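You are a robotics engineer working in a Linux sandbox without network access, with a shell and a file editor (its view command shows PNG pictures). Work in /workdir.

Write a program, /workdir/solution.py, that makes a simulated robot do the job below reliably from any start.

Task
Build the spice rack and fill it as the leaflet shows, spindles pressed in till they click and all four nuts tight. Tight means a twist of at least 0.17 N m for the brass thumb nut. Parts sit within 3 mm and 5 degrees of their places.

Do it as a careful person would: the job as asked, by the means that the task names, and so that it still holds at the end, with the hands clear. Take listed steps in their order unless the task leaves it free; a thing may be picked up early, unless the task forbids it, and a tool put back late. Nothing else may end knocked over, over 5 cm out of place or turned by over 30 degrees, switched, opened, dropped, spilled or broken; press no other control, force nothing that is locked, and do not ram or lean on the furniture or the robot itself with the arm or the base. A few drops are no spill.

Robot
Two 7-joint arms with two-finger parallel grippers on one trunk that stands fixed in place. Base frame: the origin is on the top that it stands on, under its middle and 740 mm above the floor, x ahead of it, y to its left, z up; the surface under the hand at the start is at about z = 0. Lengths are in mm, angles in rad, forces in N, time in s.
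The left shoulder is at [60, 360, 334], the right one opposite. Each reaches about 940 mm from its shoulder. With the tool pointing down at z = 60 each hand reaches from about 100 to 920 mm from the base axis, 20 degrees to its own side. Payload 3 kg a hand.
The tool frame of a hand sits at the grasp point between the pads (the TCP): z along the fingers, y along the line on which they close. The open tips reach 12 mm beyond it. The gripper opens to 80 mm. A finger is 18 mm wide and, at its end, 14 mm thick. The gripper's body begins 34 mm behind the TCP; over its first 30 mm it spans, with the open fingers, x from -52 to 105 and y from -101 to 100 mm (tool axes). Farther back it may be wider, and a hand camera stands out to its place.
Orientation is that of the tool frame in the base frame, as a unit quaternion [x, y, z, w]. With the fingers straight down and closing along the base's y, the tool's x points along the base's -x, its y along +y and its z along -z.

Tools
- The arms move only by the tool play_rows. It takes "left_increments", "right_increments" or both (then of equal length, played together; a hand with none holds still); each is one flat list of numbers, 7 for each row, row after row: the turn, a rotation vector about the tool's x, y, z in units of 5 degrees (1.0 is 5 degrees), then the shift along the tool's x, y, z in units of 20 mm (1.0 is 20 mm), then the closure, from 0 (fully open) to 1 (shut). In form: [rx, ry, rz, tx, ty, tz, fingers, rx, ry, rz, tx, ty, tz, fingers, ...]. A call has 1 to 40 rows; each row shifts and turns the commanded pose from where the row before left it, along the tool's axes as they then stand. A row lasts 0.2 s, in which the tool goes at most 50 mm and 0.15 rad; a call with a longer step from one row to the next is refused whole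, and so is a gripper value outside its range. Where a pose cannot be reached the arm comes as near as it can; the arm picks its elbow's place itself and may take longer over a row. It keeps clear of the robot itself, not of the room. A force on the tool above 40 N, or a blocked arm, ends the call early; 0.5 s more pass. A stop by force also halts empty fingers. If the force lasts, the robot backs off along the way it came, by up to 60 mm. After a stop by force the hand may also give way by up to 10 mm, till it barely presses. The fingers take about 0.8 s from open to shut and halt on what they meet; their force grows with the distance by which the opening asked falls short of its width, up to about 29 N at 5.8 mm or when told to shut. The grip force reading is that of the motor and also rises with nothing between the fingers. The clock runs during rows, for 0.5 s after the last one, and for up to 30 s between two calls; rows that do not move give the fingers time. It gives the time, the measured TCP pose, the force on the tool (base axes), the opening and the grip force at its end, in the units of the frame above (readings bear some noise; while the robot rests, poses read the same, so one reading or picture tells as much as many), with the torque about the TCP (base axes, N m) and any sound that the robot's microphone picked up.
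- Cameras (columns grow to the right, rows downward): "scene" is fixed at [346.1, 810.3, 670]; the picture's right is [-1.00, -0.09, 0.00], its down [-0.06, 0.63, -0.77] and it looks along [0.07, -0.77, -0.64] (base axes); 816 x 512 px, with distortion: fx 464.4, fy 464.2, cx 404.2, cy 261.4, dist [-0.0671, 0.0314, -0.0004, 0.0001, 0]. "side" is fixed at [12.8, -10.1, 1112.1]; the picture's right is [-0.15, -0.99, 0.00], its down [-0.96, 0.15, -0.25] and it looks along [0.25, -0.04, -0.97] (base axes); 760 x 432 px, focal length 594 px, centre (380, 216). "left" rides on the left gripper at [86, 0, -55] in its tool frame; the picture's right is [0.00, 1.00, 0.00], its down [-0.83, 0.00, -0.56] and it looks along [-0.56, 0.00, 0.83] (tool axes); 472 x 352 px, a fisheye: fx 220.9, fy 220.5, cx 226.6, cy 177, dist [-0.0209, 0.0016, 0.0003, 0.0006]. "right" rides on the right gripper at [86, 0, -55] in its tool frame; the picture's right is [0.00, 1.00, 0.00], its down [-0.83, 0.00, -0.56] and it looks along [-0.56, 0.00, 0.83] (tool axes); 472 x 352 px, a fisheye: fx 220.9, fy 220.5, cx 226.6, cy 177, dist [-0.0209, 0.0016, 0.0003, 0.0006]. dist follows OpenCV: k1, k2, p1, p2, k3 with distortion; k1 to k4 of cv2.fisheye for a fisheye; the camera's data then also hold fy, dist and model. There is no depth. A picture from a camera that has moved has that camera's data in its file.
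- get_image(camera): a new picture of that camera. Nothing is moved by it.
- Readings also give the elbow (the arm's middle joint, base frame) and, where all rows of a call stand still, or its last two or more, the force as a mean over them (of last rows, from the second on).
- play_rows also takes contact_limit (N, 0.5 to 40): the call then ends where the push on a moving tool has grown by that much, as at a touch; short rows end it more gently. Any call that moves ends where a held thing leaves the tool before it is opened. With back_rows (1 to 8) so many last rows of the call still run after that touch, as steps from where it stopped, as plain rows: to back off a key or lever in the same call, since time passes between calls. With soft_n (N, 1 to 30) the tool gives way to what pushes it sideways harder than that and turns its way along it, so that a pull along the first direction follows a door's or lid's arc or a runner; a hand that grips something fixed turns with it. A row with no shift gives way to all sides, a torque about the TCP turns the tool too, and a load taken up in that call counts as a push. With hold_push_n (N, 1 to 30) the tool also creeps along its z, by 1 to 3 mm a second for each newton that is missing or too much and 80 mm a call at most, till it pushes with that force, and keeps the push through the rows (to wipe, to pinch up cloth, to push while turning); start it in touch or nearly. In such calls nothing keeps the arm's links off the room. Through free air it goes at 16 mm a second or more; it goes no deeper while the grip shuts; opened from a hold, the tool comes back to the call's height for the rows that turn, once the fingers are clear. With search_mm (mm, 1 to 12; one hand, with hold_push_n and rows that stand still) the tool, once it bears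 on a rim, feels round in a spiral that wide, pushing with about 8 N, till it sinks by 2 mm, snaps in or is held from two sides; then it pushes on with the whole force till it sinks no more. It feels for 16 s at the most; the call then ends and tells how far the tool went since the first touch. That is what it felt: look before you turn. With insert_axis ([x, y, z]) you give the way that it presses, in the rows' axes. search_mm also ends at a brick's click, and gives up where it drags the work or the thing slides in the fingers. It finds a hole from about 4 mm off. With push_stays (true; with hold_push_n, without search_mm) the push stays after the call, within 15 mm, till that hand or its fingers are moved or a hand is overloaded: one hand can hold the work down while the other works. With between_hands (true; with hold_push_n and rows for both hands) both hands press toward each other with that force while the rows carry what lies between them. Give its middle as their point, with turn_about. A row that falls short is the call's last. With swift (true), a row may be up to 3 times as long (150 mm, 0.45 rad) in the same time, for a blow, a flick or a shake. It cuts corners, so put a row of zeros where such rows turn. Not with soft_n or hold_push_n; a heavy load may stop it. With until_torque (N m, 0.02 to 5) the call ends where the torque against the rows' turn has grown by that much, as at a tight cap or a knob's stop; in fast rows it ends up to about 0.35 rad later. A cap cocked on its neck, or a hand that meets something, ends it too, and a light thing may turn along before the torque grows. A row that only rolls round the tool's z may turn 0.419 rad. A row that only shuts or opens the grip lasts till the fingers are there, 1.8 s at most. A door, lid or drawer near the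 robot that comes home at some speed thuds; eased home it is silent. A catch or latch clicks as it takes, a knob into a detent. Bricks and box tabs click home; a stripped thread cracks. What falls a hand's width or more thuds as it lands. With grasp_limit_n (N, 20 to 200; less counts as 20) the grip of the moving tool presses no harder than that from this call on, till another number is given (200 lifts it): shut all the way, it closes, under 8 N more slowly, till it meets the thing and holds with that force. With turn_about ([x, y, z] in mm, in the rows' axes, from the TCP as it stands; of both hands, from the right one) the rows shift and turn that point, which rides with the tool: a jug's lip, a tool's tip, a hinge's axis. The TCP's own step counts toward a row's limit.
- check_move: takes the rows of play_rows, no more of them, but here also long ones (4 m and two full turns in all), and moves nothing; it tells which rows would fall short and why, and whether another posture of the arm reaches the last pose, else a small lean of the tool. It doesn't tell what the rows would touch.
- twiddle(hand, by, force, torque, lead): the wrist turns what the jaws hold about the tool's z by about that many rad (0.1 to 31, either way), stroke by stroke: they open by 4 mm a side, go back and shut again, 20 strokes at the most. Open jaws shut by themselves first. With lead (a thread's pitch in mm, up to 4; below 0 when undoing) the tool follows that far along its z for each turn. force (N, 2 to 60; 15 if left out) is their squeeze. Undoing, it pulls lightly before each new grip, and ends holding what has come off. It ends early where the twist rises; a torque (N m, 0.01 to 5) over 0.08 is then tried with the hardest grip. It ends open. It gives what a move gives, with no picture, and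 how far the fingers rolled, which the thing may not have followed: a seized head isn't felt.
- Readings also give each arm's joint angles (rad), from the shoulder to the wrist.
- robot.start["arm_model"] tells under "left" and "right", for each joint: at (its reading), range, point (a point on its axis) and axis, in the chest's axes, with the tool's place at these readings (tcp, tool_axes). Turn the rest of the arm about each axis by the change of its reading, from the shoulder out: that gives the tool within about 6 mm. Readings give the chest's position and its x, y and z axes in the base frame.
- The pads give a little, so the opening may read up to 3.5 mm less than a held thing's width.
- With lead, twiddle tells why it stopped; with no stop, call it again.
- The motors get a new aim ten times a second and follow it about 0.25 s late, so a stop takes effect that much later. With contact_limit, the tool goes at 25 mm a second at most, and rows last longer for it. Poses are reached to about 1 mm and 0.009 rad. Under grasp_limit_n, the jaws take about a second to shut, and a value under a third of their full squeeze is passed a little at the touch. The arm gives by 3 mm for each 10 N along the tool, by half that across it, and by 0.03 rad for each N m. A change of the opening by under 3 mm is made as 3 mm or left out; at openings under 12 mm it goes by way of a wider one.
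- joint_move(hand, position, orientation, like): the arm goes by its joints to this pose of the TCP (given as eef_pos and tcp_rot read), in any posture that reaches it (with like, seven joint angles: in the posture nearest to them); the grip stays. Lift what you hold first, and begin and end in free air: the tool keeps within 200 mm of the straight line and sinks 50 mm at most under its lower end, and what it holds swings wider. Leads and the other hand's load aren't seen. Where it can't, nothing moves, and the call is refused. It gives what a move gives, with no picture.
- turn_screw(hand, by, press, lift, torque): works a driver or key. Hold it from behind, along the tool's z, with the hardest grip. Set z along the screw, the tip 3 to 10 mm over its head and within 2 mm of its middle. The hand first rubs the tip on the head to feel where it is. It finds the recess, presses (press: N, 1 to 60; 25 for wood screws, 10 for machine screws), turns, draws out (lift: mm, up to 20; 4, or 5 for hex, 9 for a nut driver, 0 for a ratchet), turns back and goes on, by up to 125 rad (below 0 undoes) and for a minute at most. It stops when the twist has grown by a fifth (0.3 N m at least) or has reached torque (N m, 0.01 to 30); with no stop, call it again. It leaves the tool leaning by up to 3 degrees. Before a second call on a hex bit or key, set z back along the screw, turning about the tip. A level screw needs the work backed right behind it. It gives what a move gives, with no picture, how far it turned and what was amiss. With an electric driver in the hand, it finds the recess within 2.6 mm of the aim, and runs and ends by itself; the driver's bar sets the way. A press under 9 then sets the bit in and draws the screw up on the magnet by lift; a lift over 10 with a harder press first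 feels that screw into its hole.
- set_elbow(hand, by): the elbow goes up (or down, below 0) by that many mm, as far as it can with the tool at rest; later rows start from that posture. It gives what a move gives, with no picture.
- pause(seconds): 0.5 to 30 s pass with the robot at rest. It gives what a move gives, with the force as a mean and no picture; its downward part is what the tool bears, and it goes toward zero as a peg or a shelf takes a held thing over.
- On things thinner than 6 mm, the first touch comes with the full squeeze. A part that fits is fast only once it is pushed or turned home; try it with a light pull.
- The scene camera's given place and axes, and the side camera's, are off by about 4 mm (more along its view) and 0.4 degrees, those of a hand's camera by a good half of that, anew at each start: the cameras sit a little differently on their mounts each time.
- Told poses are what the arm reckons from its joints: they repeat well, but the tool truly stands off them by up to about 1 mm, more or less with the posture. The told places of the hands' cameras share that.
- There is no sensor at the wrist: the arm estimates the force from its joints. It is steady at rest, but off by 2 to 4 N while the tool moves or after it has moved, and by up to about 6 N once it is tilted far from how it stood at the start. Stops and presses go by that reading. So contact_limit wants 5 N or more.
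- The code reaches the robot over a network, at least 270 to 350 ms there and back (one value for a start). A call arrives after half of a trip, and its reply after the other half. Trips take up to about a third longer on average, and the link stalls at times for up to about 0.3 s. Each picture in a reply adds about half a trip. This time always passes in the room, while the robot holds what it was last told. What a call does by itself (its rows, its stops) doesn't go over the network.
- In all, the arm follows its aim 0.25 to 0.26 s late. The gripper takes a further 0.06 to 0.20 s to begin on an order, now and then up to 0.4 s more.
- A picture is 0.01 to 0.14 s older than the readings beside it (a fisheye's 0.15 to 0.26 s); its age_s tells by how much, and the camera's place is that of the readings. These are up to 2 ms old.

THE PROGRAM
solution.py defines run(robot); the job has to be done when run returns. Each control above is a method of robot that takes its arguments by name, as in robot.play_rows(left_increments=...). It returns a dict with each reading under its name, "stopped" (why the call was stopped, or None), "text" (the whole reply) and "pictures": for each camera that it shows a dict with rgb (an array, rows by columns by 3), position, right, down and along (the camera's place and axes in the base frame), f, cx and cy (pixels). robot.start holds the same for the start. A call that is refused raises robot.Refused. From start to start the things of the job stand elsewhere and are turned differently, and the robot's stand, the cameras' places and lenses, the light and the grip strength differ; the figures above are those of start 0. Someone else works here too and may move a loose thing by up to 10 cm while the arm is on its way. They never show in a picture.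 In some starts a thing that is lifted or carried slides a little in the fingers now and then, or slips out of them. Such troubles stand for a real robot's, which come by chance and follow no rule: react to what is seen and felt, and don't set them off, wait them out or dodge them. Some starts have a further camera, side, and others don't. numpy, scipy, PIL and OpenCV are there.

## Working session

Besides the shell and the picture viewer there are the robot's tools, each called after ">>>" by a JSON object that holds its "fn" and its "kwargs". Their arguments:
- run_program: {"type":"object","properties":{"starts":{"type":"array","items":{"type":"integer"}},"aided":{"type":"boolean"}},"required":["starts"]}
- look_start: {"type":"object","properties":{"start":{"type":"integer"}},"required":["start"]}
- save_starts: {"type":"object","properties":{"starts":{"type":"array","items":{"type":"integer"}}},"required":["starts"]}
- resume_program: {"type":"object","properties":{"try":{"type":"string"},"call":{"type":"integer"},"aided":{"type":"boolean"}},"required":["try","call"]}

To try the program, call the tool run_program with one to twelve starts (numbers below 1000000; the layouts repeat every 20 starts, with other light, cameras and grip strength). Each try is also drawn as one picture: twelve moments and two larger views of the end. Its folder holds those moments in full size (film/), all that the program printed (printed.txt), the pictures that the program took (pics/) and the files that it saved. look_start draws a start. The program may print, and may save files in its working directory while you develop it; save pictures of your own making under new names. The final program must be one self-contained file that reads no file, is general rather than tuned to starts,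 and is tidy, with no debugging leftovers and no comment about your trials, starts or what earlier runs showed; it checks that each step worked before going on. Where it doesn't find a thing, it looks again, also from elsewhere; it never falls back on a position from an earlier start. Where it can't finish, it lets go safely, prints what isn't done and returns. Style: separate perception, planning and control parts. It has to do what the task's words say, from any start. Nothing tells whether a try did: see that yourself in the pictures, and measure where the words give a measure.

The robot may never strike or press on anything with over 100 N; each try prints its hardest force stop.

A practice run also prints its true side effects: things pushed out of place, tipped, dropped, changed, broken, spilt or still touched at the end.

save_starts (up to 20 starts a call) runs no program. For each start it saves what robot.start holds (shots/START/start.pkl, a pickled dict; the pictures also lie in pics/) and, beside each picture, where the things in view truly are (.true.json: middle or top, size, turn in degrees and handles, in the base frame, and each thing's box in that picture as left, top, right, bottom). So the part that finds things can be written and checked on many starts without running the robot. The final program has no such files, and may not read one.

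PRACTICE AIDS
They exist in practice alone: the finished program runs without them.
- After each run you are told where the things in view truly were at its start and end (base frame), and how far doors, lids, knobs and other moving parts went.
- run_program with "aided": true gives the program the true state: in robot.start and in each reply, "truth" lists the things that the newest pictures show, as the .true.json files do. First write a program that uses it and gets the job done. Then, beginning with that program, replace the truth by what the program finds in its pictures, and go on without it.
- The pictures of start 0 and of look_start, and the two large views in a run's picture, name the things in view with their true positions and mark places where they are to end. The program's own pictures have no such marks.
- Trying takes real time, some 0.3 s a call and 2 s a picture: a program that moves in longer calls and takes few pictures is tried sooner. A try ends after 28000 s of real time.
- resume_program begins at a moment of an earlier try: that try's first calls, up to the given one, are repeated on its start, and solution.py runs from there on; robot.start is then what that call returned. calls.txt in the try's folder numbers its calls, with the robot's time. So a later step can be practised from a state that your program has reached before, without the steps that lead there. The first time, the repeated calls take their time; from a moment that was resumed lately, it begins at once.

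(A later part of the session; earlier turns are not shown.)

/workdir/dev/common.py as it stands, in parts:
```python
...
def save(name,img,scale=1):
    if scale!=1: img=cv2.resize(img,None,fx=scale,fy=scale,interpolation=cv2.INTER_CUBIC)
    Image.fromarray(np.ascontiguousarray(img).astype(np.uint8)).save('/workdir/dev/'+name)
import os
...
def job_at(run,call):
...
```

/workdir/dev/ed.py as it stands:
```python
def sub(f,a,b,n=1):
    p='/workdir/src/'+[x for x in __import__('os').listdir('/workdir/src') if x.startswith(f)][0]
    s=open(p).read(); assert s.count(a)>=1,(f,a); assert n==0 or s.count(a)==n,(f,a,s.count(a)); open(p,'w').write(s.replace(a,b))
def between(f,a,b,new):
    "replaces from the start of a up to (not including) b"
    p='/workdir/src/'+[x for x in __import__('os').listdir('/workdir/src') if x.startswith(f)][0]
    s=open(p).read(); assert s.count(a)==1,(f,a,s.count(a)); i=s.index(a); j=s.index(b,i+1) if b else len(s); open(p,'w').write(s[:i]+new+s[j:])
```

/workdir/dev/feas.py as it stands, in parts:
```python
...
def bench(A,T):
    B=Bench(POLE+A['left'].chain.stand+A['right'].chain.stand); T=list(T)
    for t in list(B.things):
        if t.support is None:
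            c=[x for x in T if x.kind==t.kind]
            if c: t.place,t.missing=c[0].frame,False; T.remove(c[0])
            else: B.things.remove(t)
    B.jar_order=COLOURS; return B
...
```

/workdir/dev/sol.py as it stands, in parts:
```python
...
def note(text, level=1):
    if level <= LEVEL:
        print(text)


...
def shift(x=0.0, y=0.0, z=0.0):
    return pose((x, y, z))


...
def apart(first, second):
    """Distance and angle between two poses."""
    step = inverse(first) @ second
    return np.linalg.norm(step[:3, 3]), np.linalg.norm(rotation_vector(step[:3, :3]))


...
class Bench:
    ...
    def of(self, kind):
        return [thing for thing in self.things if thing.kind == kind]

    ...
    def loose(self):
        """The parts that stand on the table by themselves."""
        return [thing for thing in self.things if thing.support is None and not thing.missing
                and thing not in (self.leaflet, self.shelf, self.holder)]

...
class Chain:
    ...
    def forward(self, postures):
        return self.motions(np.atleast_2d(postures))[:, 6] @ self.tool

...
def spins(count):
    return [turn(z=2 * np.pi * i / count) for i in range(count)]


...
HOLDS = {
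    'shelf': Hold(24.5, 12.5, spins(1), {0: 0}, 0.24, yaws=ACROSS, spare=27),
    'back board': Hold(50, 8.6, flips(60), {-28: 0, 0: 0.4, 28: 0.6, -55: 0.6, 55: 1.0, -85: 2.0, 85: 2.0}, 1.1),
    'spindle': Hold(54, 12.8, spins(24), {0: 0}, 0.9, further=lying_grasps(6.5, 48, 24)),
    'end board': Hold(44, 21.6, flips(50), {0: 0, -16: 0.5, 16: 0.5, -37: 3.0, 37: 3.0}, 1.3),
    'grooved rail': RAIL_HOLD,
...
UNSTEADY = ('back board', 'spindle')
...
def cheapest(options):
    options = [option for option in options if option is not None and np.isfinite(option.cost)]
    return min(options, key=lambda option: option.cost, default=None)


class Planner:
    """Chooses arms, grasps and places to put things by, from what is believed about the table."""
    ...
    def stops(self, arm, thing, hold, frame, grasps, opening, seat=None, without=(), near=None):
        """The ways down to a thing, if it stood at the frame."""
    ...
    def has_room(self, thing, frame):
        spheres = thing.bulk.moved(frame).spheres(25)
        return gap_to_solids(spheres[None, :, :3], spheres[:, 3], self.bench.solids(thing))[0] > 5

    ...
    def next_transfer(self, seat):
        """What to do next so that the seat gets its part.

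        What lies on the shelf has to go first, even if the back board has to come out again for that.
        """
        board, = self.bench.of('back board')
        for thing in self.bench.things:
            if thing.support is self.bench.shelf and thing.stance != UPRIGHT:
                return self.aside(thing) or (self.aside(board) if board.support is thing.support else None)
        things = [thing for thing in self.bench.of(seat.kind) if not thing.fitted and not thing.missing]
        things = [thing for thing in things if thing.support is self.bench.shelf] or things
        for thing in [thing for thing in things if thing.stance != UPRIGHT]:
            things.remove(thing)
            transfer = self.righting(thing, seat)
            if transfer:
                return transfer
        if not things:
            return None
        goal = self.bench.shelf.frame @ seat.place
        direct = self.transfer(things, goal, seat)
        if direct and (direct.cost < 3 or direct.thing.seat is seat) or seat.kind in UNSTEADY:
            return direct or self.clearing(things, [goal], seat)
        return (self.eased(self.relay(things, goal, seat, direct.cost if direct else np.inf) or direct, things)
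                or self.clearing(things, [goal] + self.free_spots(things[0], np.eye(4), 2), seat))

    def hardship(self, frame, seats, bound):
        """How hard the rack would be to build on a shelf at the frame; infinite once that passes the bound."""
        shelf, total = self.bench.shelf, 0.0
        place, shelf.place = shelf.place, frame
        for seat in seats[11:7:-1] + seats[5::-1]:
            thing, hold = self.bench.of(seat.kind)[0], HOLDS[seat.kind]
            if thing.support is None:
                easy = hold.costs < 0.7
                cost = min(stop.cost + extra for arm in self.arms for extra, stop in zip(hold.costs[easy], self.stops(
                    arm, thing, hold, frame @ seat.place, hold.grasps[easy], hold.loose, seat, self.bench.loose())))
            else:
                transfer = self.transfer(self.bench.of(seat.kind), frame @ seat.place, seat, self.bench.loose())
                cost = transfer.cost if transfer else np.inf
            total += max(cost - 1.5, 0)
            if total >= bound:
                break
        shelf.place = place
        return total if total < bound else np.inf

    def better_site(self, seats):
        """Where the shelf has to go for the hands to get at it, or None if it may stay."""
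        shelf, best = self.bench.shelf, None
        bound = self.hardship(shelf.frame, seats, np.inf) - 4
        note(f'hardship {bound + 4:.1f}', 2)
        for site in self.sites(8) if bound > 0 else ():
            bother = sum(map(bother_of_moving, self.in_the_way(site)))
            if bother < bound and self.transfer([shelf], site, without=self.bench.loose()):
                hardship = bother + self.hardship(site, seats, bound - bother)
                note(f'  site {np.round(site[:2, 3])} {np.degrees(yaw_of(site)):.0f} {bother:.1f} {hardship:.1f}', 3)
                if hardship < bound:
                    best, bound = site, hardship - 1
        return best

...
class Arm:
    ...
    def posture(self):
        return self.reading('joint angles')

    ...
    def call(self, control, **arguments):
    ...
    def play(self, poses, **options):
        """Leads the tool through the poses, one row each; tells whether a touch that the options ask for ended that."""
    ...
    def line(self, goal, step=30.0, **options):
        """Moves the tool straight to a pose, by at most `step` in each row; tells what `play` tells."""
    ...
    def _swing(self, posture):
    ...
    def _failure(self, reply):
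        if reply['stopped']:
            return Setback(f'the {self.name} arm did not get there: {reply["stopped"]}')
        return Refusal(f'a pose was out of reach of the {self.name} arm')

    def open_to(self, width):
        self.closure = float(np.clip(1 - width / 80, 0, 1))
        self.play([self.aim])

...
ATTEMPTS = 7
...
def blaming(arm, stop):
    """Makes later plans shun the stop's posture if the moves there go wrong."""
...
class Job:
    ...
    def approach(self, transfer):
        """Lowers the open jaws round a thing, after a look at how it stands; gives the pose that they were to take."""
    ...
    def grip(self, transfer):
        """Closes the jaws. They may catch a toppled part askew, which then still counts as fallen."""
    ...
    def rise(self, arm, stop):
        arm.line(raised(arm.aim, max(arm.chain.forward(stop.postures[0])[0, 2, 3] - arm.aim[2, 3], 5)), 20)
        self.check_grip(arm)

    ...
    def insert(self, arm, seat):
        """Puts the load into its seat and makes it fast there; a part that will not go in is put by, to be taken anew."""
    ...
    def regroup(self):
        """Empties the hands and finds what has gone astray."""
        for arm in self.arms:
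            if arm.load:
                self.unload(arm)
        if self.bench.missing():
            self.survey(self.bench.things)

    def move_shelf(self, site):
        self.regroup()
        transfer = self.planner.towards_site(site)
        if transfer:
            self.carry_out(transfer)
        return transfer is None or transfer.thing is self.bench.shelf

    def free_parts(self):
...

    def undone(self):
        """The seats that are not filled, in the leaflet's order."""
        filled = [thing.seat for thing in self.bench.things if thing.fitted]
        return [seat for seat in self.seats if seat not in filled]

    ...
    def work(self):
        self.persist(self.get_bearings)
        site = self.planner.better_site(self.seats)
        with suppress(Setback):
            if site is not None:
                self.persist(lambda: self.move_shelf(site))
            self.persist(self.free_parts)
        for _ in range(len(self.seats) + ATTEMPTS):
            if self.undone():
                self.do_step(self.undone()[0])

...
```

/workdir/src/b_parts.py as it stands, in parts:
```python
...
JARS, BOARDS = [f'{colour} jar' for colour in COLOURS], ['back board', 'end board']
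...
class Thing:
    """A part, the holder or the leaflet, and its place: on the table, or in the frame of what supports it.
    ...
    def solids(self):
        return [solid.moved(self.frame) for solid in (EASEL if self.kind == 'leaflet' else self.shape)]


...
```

```bash
cd /workdir; cp -r src bak/src_ctx9a; cat dev/ed.py; cat > /tmp/e.py <<'E'
import sys; sys.path.insert(0,'/workdir/dev')
from ed import *
between('f_','    def hardship(self','    def better_site','''    def effort(self, seat, frame):
        """How hard a seat would be to work at on a shelf at the frame, with no loose part in the way."""
        shelf, things, hold = self.bench.shelf, self.bench.of(seat.kind), HOLDS[seat.kind]
        without = self.bench.loose() + [thing for thing in self.bench.things if thing.seat is seat]
        place, shelf.place = shelf.place, frame
        if seat.kind in UNSTEADY:
            transfer = self.transfer(things, frame @ seat.place, seat, without)
            cost = transfer.cost if transfer else np.inf
        else:
            easy = hold.costs < 0.7
            cost = min(stop.cost + extra for arm in self.arms for extra, stop in zip(hold.costs[easy], self.stops(
                arm, Thing(seat.kind), hold, frame @ seat.place, hold.grasps[easy], hold.loose, seat, without)))
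        shelf.place = place
        return cost

    def hardship(self, frame, seats, bound):
        """How hard the rack would be to build on a shelf at the frame; infinite once that passes the bound."""
        total = 0.0
        for seat in seats[11:7:-1] + seats[5::-1]:
            total += max(self.effort(seat, frame) - 1.5, 0)
            if total >= bound:
                return np.inf
        return total

    def hardest_nuts_first(self, seats):
        """The seats in an order that allows for the rack's wandering while the nuts are turned."""
        nuts = sorted((seat for seat in seats if seat.kind == 'nut'), key=lambda seat: self.effort(seat, self.bench.shelf.frame))
        return [nuts.pop() if seat.kind == 'nut' else seat for seat in seats]

    def slide(self, seats):
        """A hold on a rail and a step to slide the rack by, if no hand can work at the first of the seats as it stands."""
        shelf = self.bench.shelf
        if seats[0].kind not in ('nut', *JARS) or np.isfinite(self.effort(seats[0], shelf.frame)):
            return None
        steps = [shift(*spin[:2, 0] * length) for length in (30, 60) for spin in spins(8)]
        steps = [step for step in steps if self.has_room(shelf, step @ shelf.frame)
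                 and np.isfinite(self.effort(seats[0], step @ shelf.frame))]
        transfer = cheapest(self.transfer([rail], rail.frame) for rail in self.bench.things if 'rail' in rail.kind)
        if not steps or not transfer:
            return None
        return transfer, min(steps, key=lambda step: sum(min(self.effort(seat, step @ shelf.frame), 10) for seat in seats))

''')
sub('f_',"spheres[:, 3], self.bench.solids(thing))[0] > 5","spheres[:, 3], self.bench.solids(thing) + self.bench.fixed)[0] > 5")
sub('f_',"        if direct and (direct.cost < 3 or direct.thing.seat is seat) or seat.kind in UNSTEADY:","        if direct and direct.cost < 3 or things[0].seat is seat or seat.kind in UNSTEADY:")
sub('h_','''    def undone(self):''','''    def slide_rack(self, transfer, step):
        """Slides the rack over the table by one of its rails."""
        arm, shelf = transfer.arm, self.bench.shelf
        note(f'slide by {arm.name} {np.round(step[:2, 3])}', 2)
        with blaming(arm, transfer.start):
            self.approach(transfer)
            self.grip(transfer)
            before = arm.tool
            arm.line(step @ arm.aim, 5, contact_limit=25)
        shelf.place = shift(*(arm.tool - before)[:2, 3]) @ shelf.place
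        arm.open_to(transfer.hold.loose)
        self.rise(arm, transfer.start)

    def undone(self):''')
sub('h_','''            self.regroup()
            transfer = self.planner.next_transfer(seat)
''','''            self.regroup()
            slide = self.planner.slide(self.undone())
            if slide:
                self.slide_rack(*slide)
            transfer = self.planner.next_transfer(seat)
''')
sub('h_','''        for _ in range(len(self.seats) + ATTEMPTS):''','''        self.seats = self.planner.hardest_nuts_first(self.seats)
        for _ in range(len(self.seats) + ATTEMPTS):''')
E
python /tmp/e.py; cat src/b_parts.py | sed -n 60,115p
```

```text
def sub(f,a,b,n=1):
    p='/workdir/src/'+[x for x in __import__('os').listdir('/workdir/src') if x.startswith(f)][0]
    s=open(p).read(); assert s.count(a)>=1,(f,a); assert n==0 or s.count(a)==n,(f,a,s.count(a)); open(p,'w').write(s.replace(a,b))
def between(f,a,b,new):
    "replaces from the start of a up to (not including) b"
    p='/workdir/src/'+[x for x in __import__('os').listdir('/workdir/src') if x.startswith(f)][0]
    s=open(p).read(); assert s.count(a)==1,(f,a,s.count(a)); i=s.index(a); j=s.index(b,i+1) if b else len(s); open(p,'w').write(s[:i]+new+s[j:])
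    return tilt_of(frame) < 0.5


class Thing:
    """A part, the holder or the leaflet, and its place: on the table, or in the frame of what supports it.

    A thing counts as `fallen` as long as it may be in another stance than the believed one.
    """

    def __init__(self, kind, place=None, support=None):
        self.kind, self.place, self.support = kind, place, support
        self.missing, self.fallen, self.fitted, self.seat = place is None, False, False, None

    @property
    def frame(self):
        return self.place if self.support is None else self.support.frame @ self.place

    @property
    def root(self):
        return self.support or self

    @property
    def shape(self):
        return SHAPES[self.kind]

    @property
    def bulk(self):
        return max(self.shape, key=lambda solid: solid.half.prod())

    @property
    def stance(self):
        """Which of its kind's stances the thing is in."""
        return int(np.argmax([stance[2, :3] @ self.frame[2, :3] for stance in STANCES[self.kind]]))

    @property
    def bearing(self):
        """The pose that its stance gives it on its footing."""
        return STANCES[self.kind][self.stance]

    @property
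    def footing(self):
        """The upright frame on the table to which its stance refers."""
        frame = self.frame @ inverse(self.bearing)
        return on_table(*frame[:2, 3], yaw_of(frame))

    def solids(self):
        return [solid.moved(self.frame) for solid in (EASEL if self.kind == 'leaflet' else self.shape)]


def hand_solids(opening):
    """The parts of the hand that its own camera sees, in the tool frame."""
    solids = [box(40, 202, (-70, -34))]
    for side in (-1, 1):
        for inner, outer, z, width in ((-1.5, 14, (-14, 12), 19), (6, 21, (-26, -12), 21), (3, 27, (-36, -22), 22)):
            solids.append(box(width, sorted((side * (opening / 2 + inner), side * (opening / 2 + outer))), z))
    return solids
```

```bash
cd /workdir; cat > /tmp/e.py <<'E'
import sys; sys.path.insert(0,'/workdir/dev')
from ed import *
sub('f_',"if seats[0].kind not in ('nut', *JARS) or","if seats[0].kind != 'nut' or")
sub('f_','''"""A hold on a rail and a step to slide the rack by, if no hand can work at the first of the seats as it stands."""''','''"""A hold on a rail and a step to slide the rack by, if no hand can turn the nut that is due where it stands."""''')
E
python /tmp/e.py; cat > dev/forceslide.py <<'E'


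_slide, _effort, _forced = Planner.slide, Planner.effort, set()
def _forced_slide(self, seats):
    n = sum(s.kind == 'nut' for s in seats)
    if seats[0].kind == 'nut' and n in (4, 1) and n not in _forced:
        _forced.add(n)
        Planner.effort = lambda s, seat, frame: np.inf if frame is s.bench.shelf.frame else _effort(s, seat, frame)
    try: return _slide(self, seats)
    finally: Planner.effort = _effort
Planner.slide = _forced_slide
E
cat dev/build.sh; dev/build.sh devlog forceslide; cd dev; cat > u14.py <<'E'
from common import *
import sol,sys,time
from sol import *
sol.note=lambda *a:None
J=job_at('034_start125',364); B=J.bench; P=J.planner
for t in B.things:
    if t.fitted: t.seat=min((s for s in J.seats if s.kind==t.kind),key=lambda s:np.abs(s.place[:3,3]-t.place[:3,3]).sum())
print([s.kind for s in J.undone()],[P.effort(s,B.shelf.frame) for s in J.seats[8:]])
t0=time.time(); r=_=sol._slide(P,J.undone()) if hasattr(sol,'_slide') else P.slide(J.undone()); print(time.time()-t0, r and (r[0].arm.name,r[0].cost,r[0].thing.kind,r[1][:2,3]))
print([round(P.effort(s,r[1]@B.shelf.frame),1) for s in J.seats[8:]])
J=job_at('034_start125',240); print([s.place[:2,3] for s in J.planner.hardest_nuts_first(J.seats)[8:12]],[round(J.planner.effort(s,J.bench.shelf.frame),1) for s in J.seats[8:]])
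E
OMP_NUM_THREADS=1 python u14.py
```

```text
#!/bin/bash
# usage: build.sh [tail files in dev/...]   (no args = final file)
cd /workdir; cat src/*.py > dev/sol.py; cp dev/sol.py solution.py
for f in "$@"; do cat dev/$f.py >> solution.py; done
python3 -m py_compile solution.py
['nut', 'red jar', 'yellow jar', 'green jar', 'black jar'] [np.float64(0.10493930415440597), np.float64(0.10493930415440796), np.float64(0.10493930415440583), np.float64(inf), np.float64(0.12089849450764907), np.float64(0.12089849450765133), np.float64(0.12089849450765121), np.float64(0.12089849450765107)]
12.69128966331482 ('left', np.float64(0.1571793715412452), 'grooved rail', array([42.42640687, 42.42640687]))
[np.float64(0.1), np.float64(0.1), np.float64(0.1), np.float64(0.1), np.float64(0.1), np.float64(0.1), np.float64(0.1), np.float64(0.1)]
[array([-127.,   38.]), array([127.,  38.]), array([127., -38.]), array([-127.,  -38.])] [np.float64(0.1), np.float64(0.1), np.float64(0.1), np.float64(1.7), np.float64(0.1), np.float64(0.1), np.float64(0.1), np.float64(0.1)]
```

```bash
cd /workdir; cat dev/nt.sh; dev/nt.sh 034_start132 370 412 230; echo; dev/nt.sh 034_start123 625 650 230; echo;  dev/nt.sh 034_start126 372 420 200; echo; dev/nt.sh 034_start133 50 90 200
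```

```text
#!/bin/bash
# nt.sh RUN FROM TO [WIDTH] [keep spots]
grep -v "${5:-spot }" /workdir/runs/$1/notes.txt | awk -F'[][ ]' -v a=$2 -v b=$3 '$2>=a && $2<=b' | sed 's/the commanded pose is now the measured one//; s/(the readings are from after the stop)//; s/approached as far as the arm can//; s/(1 is at the shoulder)//; s/  */ /g; s/doubt \[[^]]*\]//; s/fingers rolled/rolled/' | cut -c1-${4:-170} | uniq
[370 1262s] load z -1.0 pitch -0.0 0.91>0.92 n12
[373 1271s] down [-0. 0.4 0.2]
[375 1274s] nut by left cost 7.8 stance 0 tilt 0.9>0.9 x 0 to [440. 220.]
[382 1300s] REFUSED joint_move it found no way there; nothing moved
[383 1308s] play_rows: left hand out of reach, : row 30 (row 30: the arm would meet the robot's body; short by 5.0 mm and 0.017 rad)
[384 1310s] SETBACK a pose was out of reach of the left arm
[384 1310s] nut by left cost 7.9 stance 0 tilt 0.9>0.9 x 0 to [440. 220.]
[385 1310s] REFUSED joint_move it found no way there; nothing moved
[386 1328s] play_rows: left hand out of reach, : row 30 (row 30: the arm would meet the robot's body; short by 5.0 mm and 0.017 rad)
[387 1330s] SETBACK a pose was out of reach of the left arm
[387 1330s] nut by left cost 8.0 stance 0 tilt 0.9>0.9 x 0 to [440. 220.]
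[389 1345s] REFUSED joint_move it found no way there; nothing moved
[390 1350s] play_rows: left hand out of reach, : row 20 (row 20: the arm would meet the robot's body; short by 4.0 mm and 0.0 rad)
[391 1352s] SETBACK a pose was out of reach of the left arm
[391 1352s] nut by left cost 8.1 stance 0 tilt 0.9>0.9 x 0 to [440. 220.]
[393 1366s] REFUSED joint_move it found no way there; nothing moved
[394 1369s] play_rows: left hand out of reach, : row 8 (row 8: the arm would meet the robot's body; short by 4.0 mm and 0.0 rad)
[395 1371s] SETBACK a pose was out of reach of the left arm
[395 1371s] nut by left cost 8.2 stance 0 tilt 0.9>0.9 x 0 to [440. 220.]
[399 1388s] REFUSED joint_move it found no way there; nothing moved
[400 1393s] play_rows: left hand out of reach, : row 15 (row 15: the arm would meet the robot's body; short by 3.0 mm and 0.0 rad)
[401 1395s] SETBACK a pose was out of reach of the left arm
[401 1395s] nut by left cost 8.4 stance 0 tilt 0.9>0.9 x 0 to [440. 220.]
[404 1413s] REFUSED joint_move it found no way there; nothing moved
[410 1427s] hole -0.07

[627 1948s] down [ 0.4 -0.4 0. ]
[629 1951s] black jar by left cost 3.6 stance 0 tilt 0.5>0.5 x 0
[637 1996s] REFUSED joint_move it found no way there; nothing moved
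[641 2010s] play_rows: stopped in row 11 (left hand): the arm was blocked (arm near the robot's body); 
[641 2010s] SETBACK the left arm did not get there: stopped in row 11 (left hand): the arm was blocked (arm near the robot's body); 
[642 2012s] black jar by left cost 3.7 stance 0 tilt 0.5>0.5 x 0
[643 2012s] REFUSED joint_move it found no way there; nothing moved

[373 1201s] twiddle: rolled: 16.005 | strokes: 7
[373 1201s] nut 16.0 [ 1. -1.6 -0.4]
[375 1238s] twiddle: rolled: 6.091 | strokes: 5 | stopped: torque
[375 1238s] nut 6.1 [ 0.5 -0.6 -0.8]
[377 1252s] twiddle: rolled: 0.035 | strokes: 2 | stopped: torque
[378 1253s] nut by left cost 12.3 stance 0 tilt 1.0>1.0 x 3 to [260. -60.]
[387 1287s] hole 0.02
[390 1293s] grip 20.3 miss [ 0.1 -0. -0.6]
[392 1295s] SETBACK the nut cannot be set down as it is held
[400 1308s] load z 0.6 pitch -0.0 0.92>0.91 n11
[403 1316s] down [-0.3 -0.1 6. ]
[405 1318s] nut by left cost 0.1 stance 0 tilt 0.0>0.0 x 0
[415 1387s] twiddle: rolled: 16.005 | strokes: 6
[415 1387s] nut 16.0 [-2.2 1.2 0.7]
[417 1456s] twiddle: rolled: 16.005 | strokes: 7
[417 1456s] nut 16.0 [-0.8 3.8 1.2]
[419 1484s] twiddle: rolled: 5.515 | strokes: 4 | stopped: torque
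[419 1484s] nut 5.5 [-1.7 2.2 1.1]

[56 122s] board [-0.1 0. -0. ] 1.00
[59 131s] grip 8.6 miss [ 0.2 0.2 -0. ]
[65 141s] load z 0.5 pitch 0.2 0.90>0.92 n53
[68 149s] down [-0.1 0.2 4.6]
[69 151s] pressed [-0.2 0.7 3.4]
[70 168s] play_rows: the right tool went since the first touch: [0.7, -0.4, -7.8]
[70 168s] felt [-1.3 0.3 -4.9]
[71 170s] SETBACK the back board did not go in
[75 177s] load z -4.9 pitch -0.4 0.38>0.89 n219
[78 186s] down [-0.1 0.1 -0.5]
[80 190s] spindle by right cost 0.1 stance 0 tilt 0.0>0.0 x 0
[88 209s] grip 12.7 miss [ 0.2 0.2 -0. ]
```

```bash
cd /workdir/dev; cat gaps.py; for c in 383 386 390 394 400 404 405 406; do OMP_NUM_THREADS=1 python gaps.py 034_start132@$c; done; OMP_NUM_THREADS=1 python gaps.py 034_start123@641; cat calls.py
```

```text
from common import *
import sol,sys
from sol import *
def arms_at(run,c):
    st,it=log(run); rd=dict(st)
    class R: start=st
    A={h:sol.Arm(R,h,rd) for h in('left','right')}; A['left'].other=A['right']; A['right'].other=A['left']
    for n,k,r in it[:c]:
        if not isinstance(r,str): rd.update(r)
    n,k,r=it[c-1]
    return A[k.get('hand') or ('left' if 'left_increments' in k else 'right')],it
def parts(arm,q=None):
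    ch=arm.chain; q=arm.posture if q is None else q; S=ch.filled(q,hand_spheres(arm.opening)); L=np.append(ch.links,[6]*(len(S)-len(ch.links))); out=[]
    for nm,sl,m in [('stand%d'%i,s,L>=2) for i,s in enumerate(ch.stand)]+[('pole%d'%i,s,L>=1) for i,s in enumerate(POLE)]+[('ostand%d'%i,s,L>=2) for i,s in enumerate(arm.other.chain.stand)]:
        d=np.where(m,sl.distance(S[:,:3])-S[:,3],999); out.append((d.min(),nm,L[d.argmin()],np.round(S[d.argmin()])))
    for nm,O,m in (('inner',S[L<=1],L>=4),('other',arm.other.body(),L>=0)):
        d=np.where(m,(np.linalg.norm(S[:,None,:3]-O[:,:3],axis=-1)-O[:,3]).min(1)-S[:,3],999); out.append((d.min(),nm,L[d.argmin()],np.round(S[d.argmin()])))
    return ' | '.join('%s %.0f L%d %s'%(n,g,l,p) for g,n,l,p in sorted(out,key=lambda o:o[0])[:3])
if __name__=='__main__':
  for a in sys.argv[1:]:
    run,c=a.split('@'); arm,it=arms_at(run,int(c))
    print(a,arm.name,np.round(arm.tool[:3,3]),np.round(arm.posture,2),'\n    ',parts(arm))
034_start132@383 left [ 82. 226. 125.] [ 0.83 -0.17  0.56  2.95  0.13  1.24 -1.62] 
     stand0 36 L6 [ 79. 247. 142.   7.] | stand2 42 L6 [ 73. 245. 142.   7.] | stand1 43 L6 [ 86. 251. 223.  10.]
034_start132@386 left [ 82. 226. 125.] [ 0.83 -0.16  0.55  2.94  0.13  1.24 -1.62] 
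     stand0 36 L6 [ 79. 247. 142.   7.] | stand2 42 L6 [ 73. 245. 142.   7.] | stand1 44 L6 [ 86. 251. 223.  10.]
034_start132@390 left [ 79. 225. 126.] [ 0.18 -0.47  1.37  2.92  0.46  1.35 -1.93] 
     stand0 37 L6 [ 76. 246. 144.   7.] | inner 43 L6 [ 83. 212. 232.  30.] | stand2 43 L6 [ 71. 244. 144.   7.]
034_start132@394 left [ 82. 226. 124.] [-0.51  0.77  1.57  2.9  -0.61  1.46 -0.93] 
     stand0 37 L6 [ 80. 246. 142.   7.] | stand2 42 L6 [ 74. 245. 142.   7.] | stand1 45 L6 [ 87. 250. 223.  10.]
034_start132@400 left [ 81. 226. 126.] [ 1.36 -0.14  0.    2.95  0.04  1.23 -1.55] 
     stand0 36 L6 [ 79. 247. 143.   7.] | stand2 43 L6 [ 73. 245. 143.   7.] | stand1 44 L6 [ 86. 251. 224.  10.]
034_start132@404 left [218. 120. 187.] [ 0.19 -0.02  0.94  2.52 -0.19  1.45  0.15] 
     pole1 77 L6 [147.  47. 188.  10.] | pole2 128 L6 [138.  60. 203.  10.] | inner 136 L6 [188. 129. 290.  22.]
034_start132@405 left [ 80. 226. 124.] [ 0.36 -0.26  1.11  2.94  0.27  1.26  1.35] 
     stand0 36 L6 [ 79. 247. 141.   7.] | stand2 41 L6 [ 73. 245. 141.   7.] | stand1 44 L6 [ 88. 251. 222.  10.]
034_start132@406 right [ 407. -597.  657.] [-0.58 -0.45 -0.01  1.75 -0.    1.6  -0.8 ] 
     pole2 222 L1 [ -31. -300.  559.   60.] | other 233 L0 [ 100. -300.  334.   60.] | inner 239 L4 [ 202. -384.  794.   42.]
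034_start123@641 left [  60. -222.   92.] [ 1.61  0.48 -0.14  2.33 -0.6  -0.18  0.54] 
     ostand0 43 L6 [  65. -234.  156.   14.] | ostand2 46 L6 [  22. -227.   89.    7.] | pole1 54 L4 [105. -59. 240.  54.]
from common import *
import sys
for a in sys.argv[1:]:
  run,cs=a.split('@'); st,it=log(run); print(run)
  for c in map(int,cs.split(',')):
    n,k,r=it[c-1]; h=k.get('hand') or k.get('camera') or ('left' if 'left_increments' in k else 'right')
    if isinstance(r,str) or n=='get_image': print(c,n); continue
    print(c,n[:5],len(k.get(h+'_increments',[]))//7,k.get('contact_limit',''),r[h+'_eef_pos'],'F',r[h+'_ft_force'],'o',r[h+'_opening'],r[h+'_grip_force'],np.round(r[h+'_joint angles'],2),(r['stopped'] or '')[:70])
```

```bash
cd /workdir; cat > /tmp/e.py <<'E'
import sys; sys.path.insert(0,'/workdir/dev')
from ed import *
between('g_','    def _swing(self','    def _failure','''    def _swing(self, posture):
        """Makes a joint move, or the same way by rows if that is refused."""
        tool, reply = self.chain.forward(posture)[0], {'stopped': None}
        try:
            reply = self.call('joint_move', hand=self.name, position=tool[:3, 3].tolist(), like=posture.tolist(),
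                              orientation=Rotation.from_matrix(tool[:3, :3]).as_quat().tolist())
            self.aim = tool
        except Refusal:
            way = self.chain.forward(np.linspace(self.posture, posture, 60))
            pace = max(apart(*pair)[0] / 25 + apart(*pair)[1] / 0.12 for pair in zip(way, way[1:]))
            with suppress(Refusal):
                self.play(way[::-max(int(1 / max(pace, 0.01)), 1)][::-1])
        distance, angle = apart(tool, self.tool)
        if reply['stopped'] or distance > 8 or angle > 0.08:
            self.aim = self.tool
            raise self._failure(reply)

''')
E
python /tmp/e.py; dev/build.sh devlog forceslide
```

```text
(no output)
```

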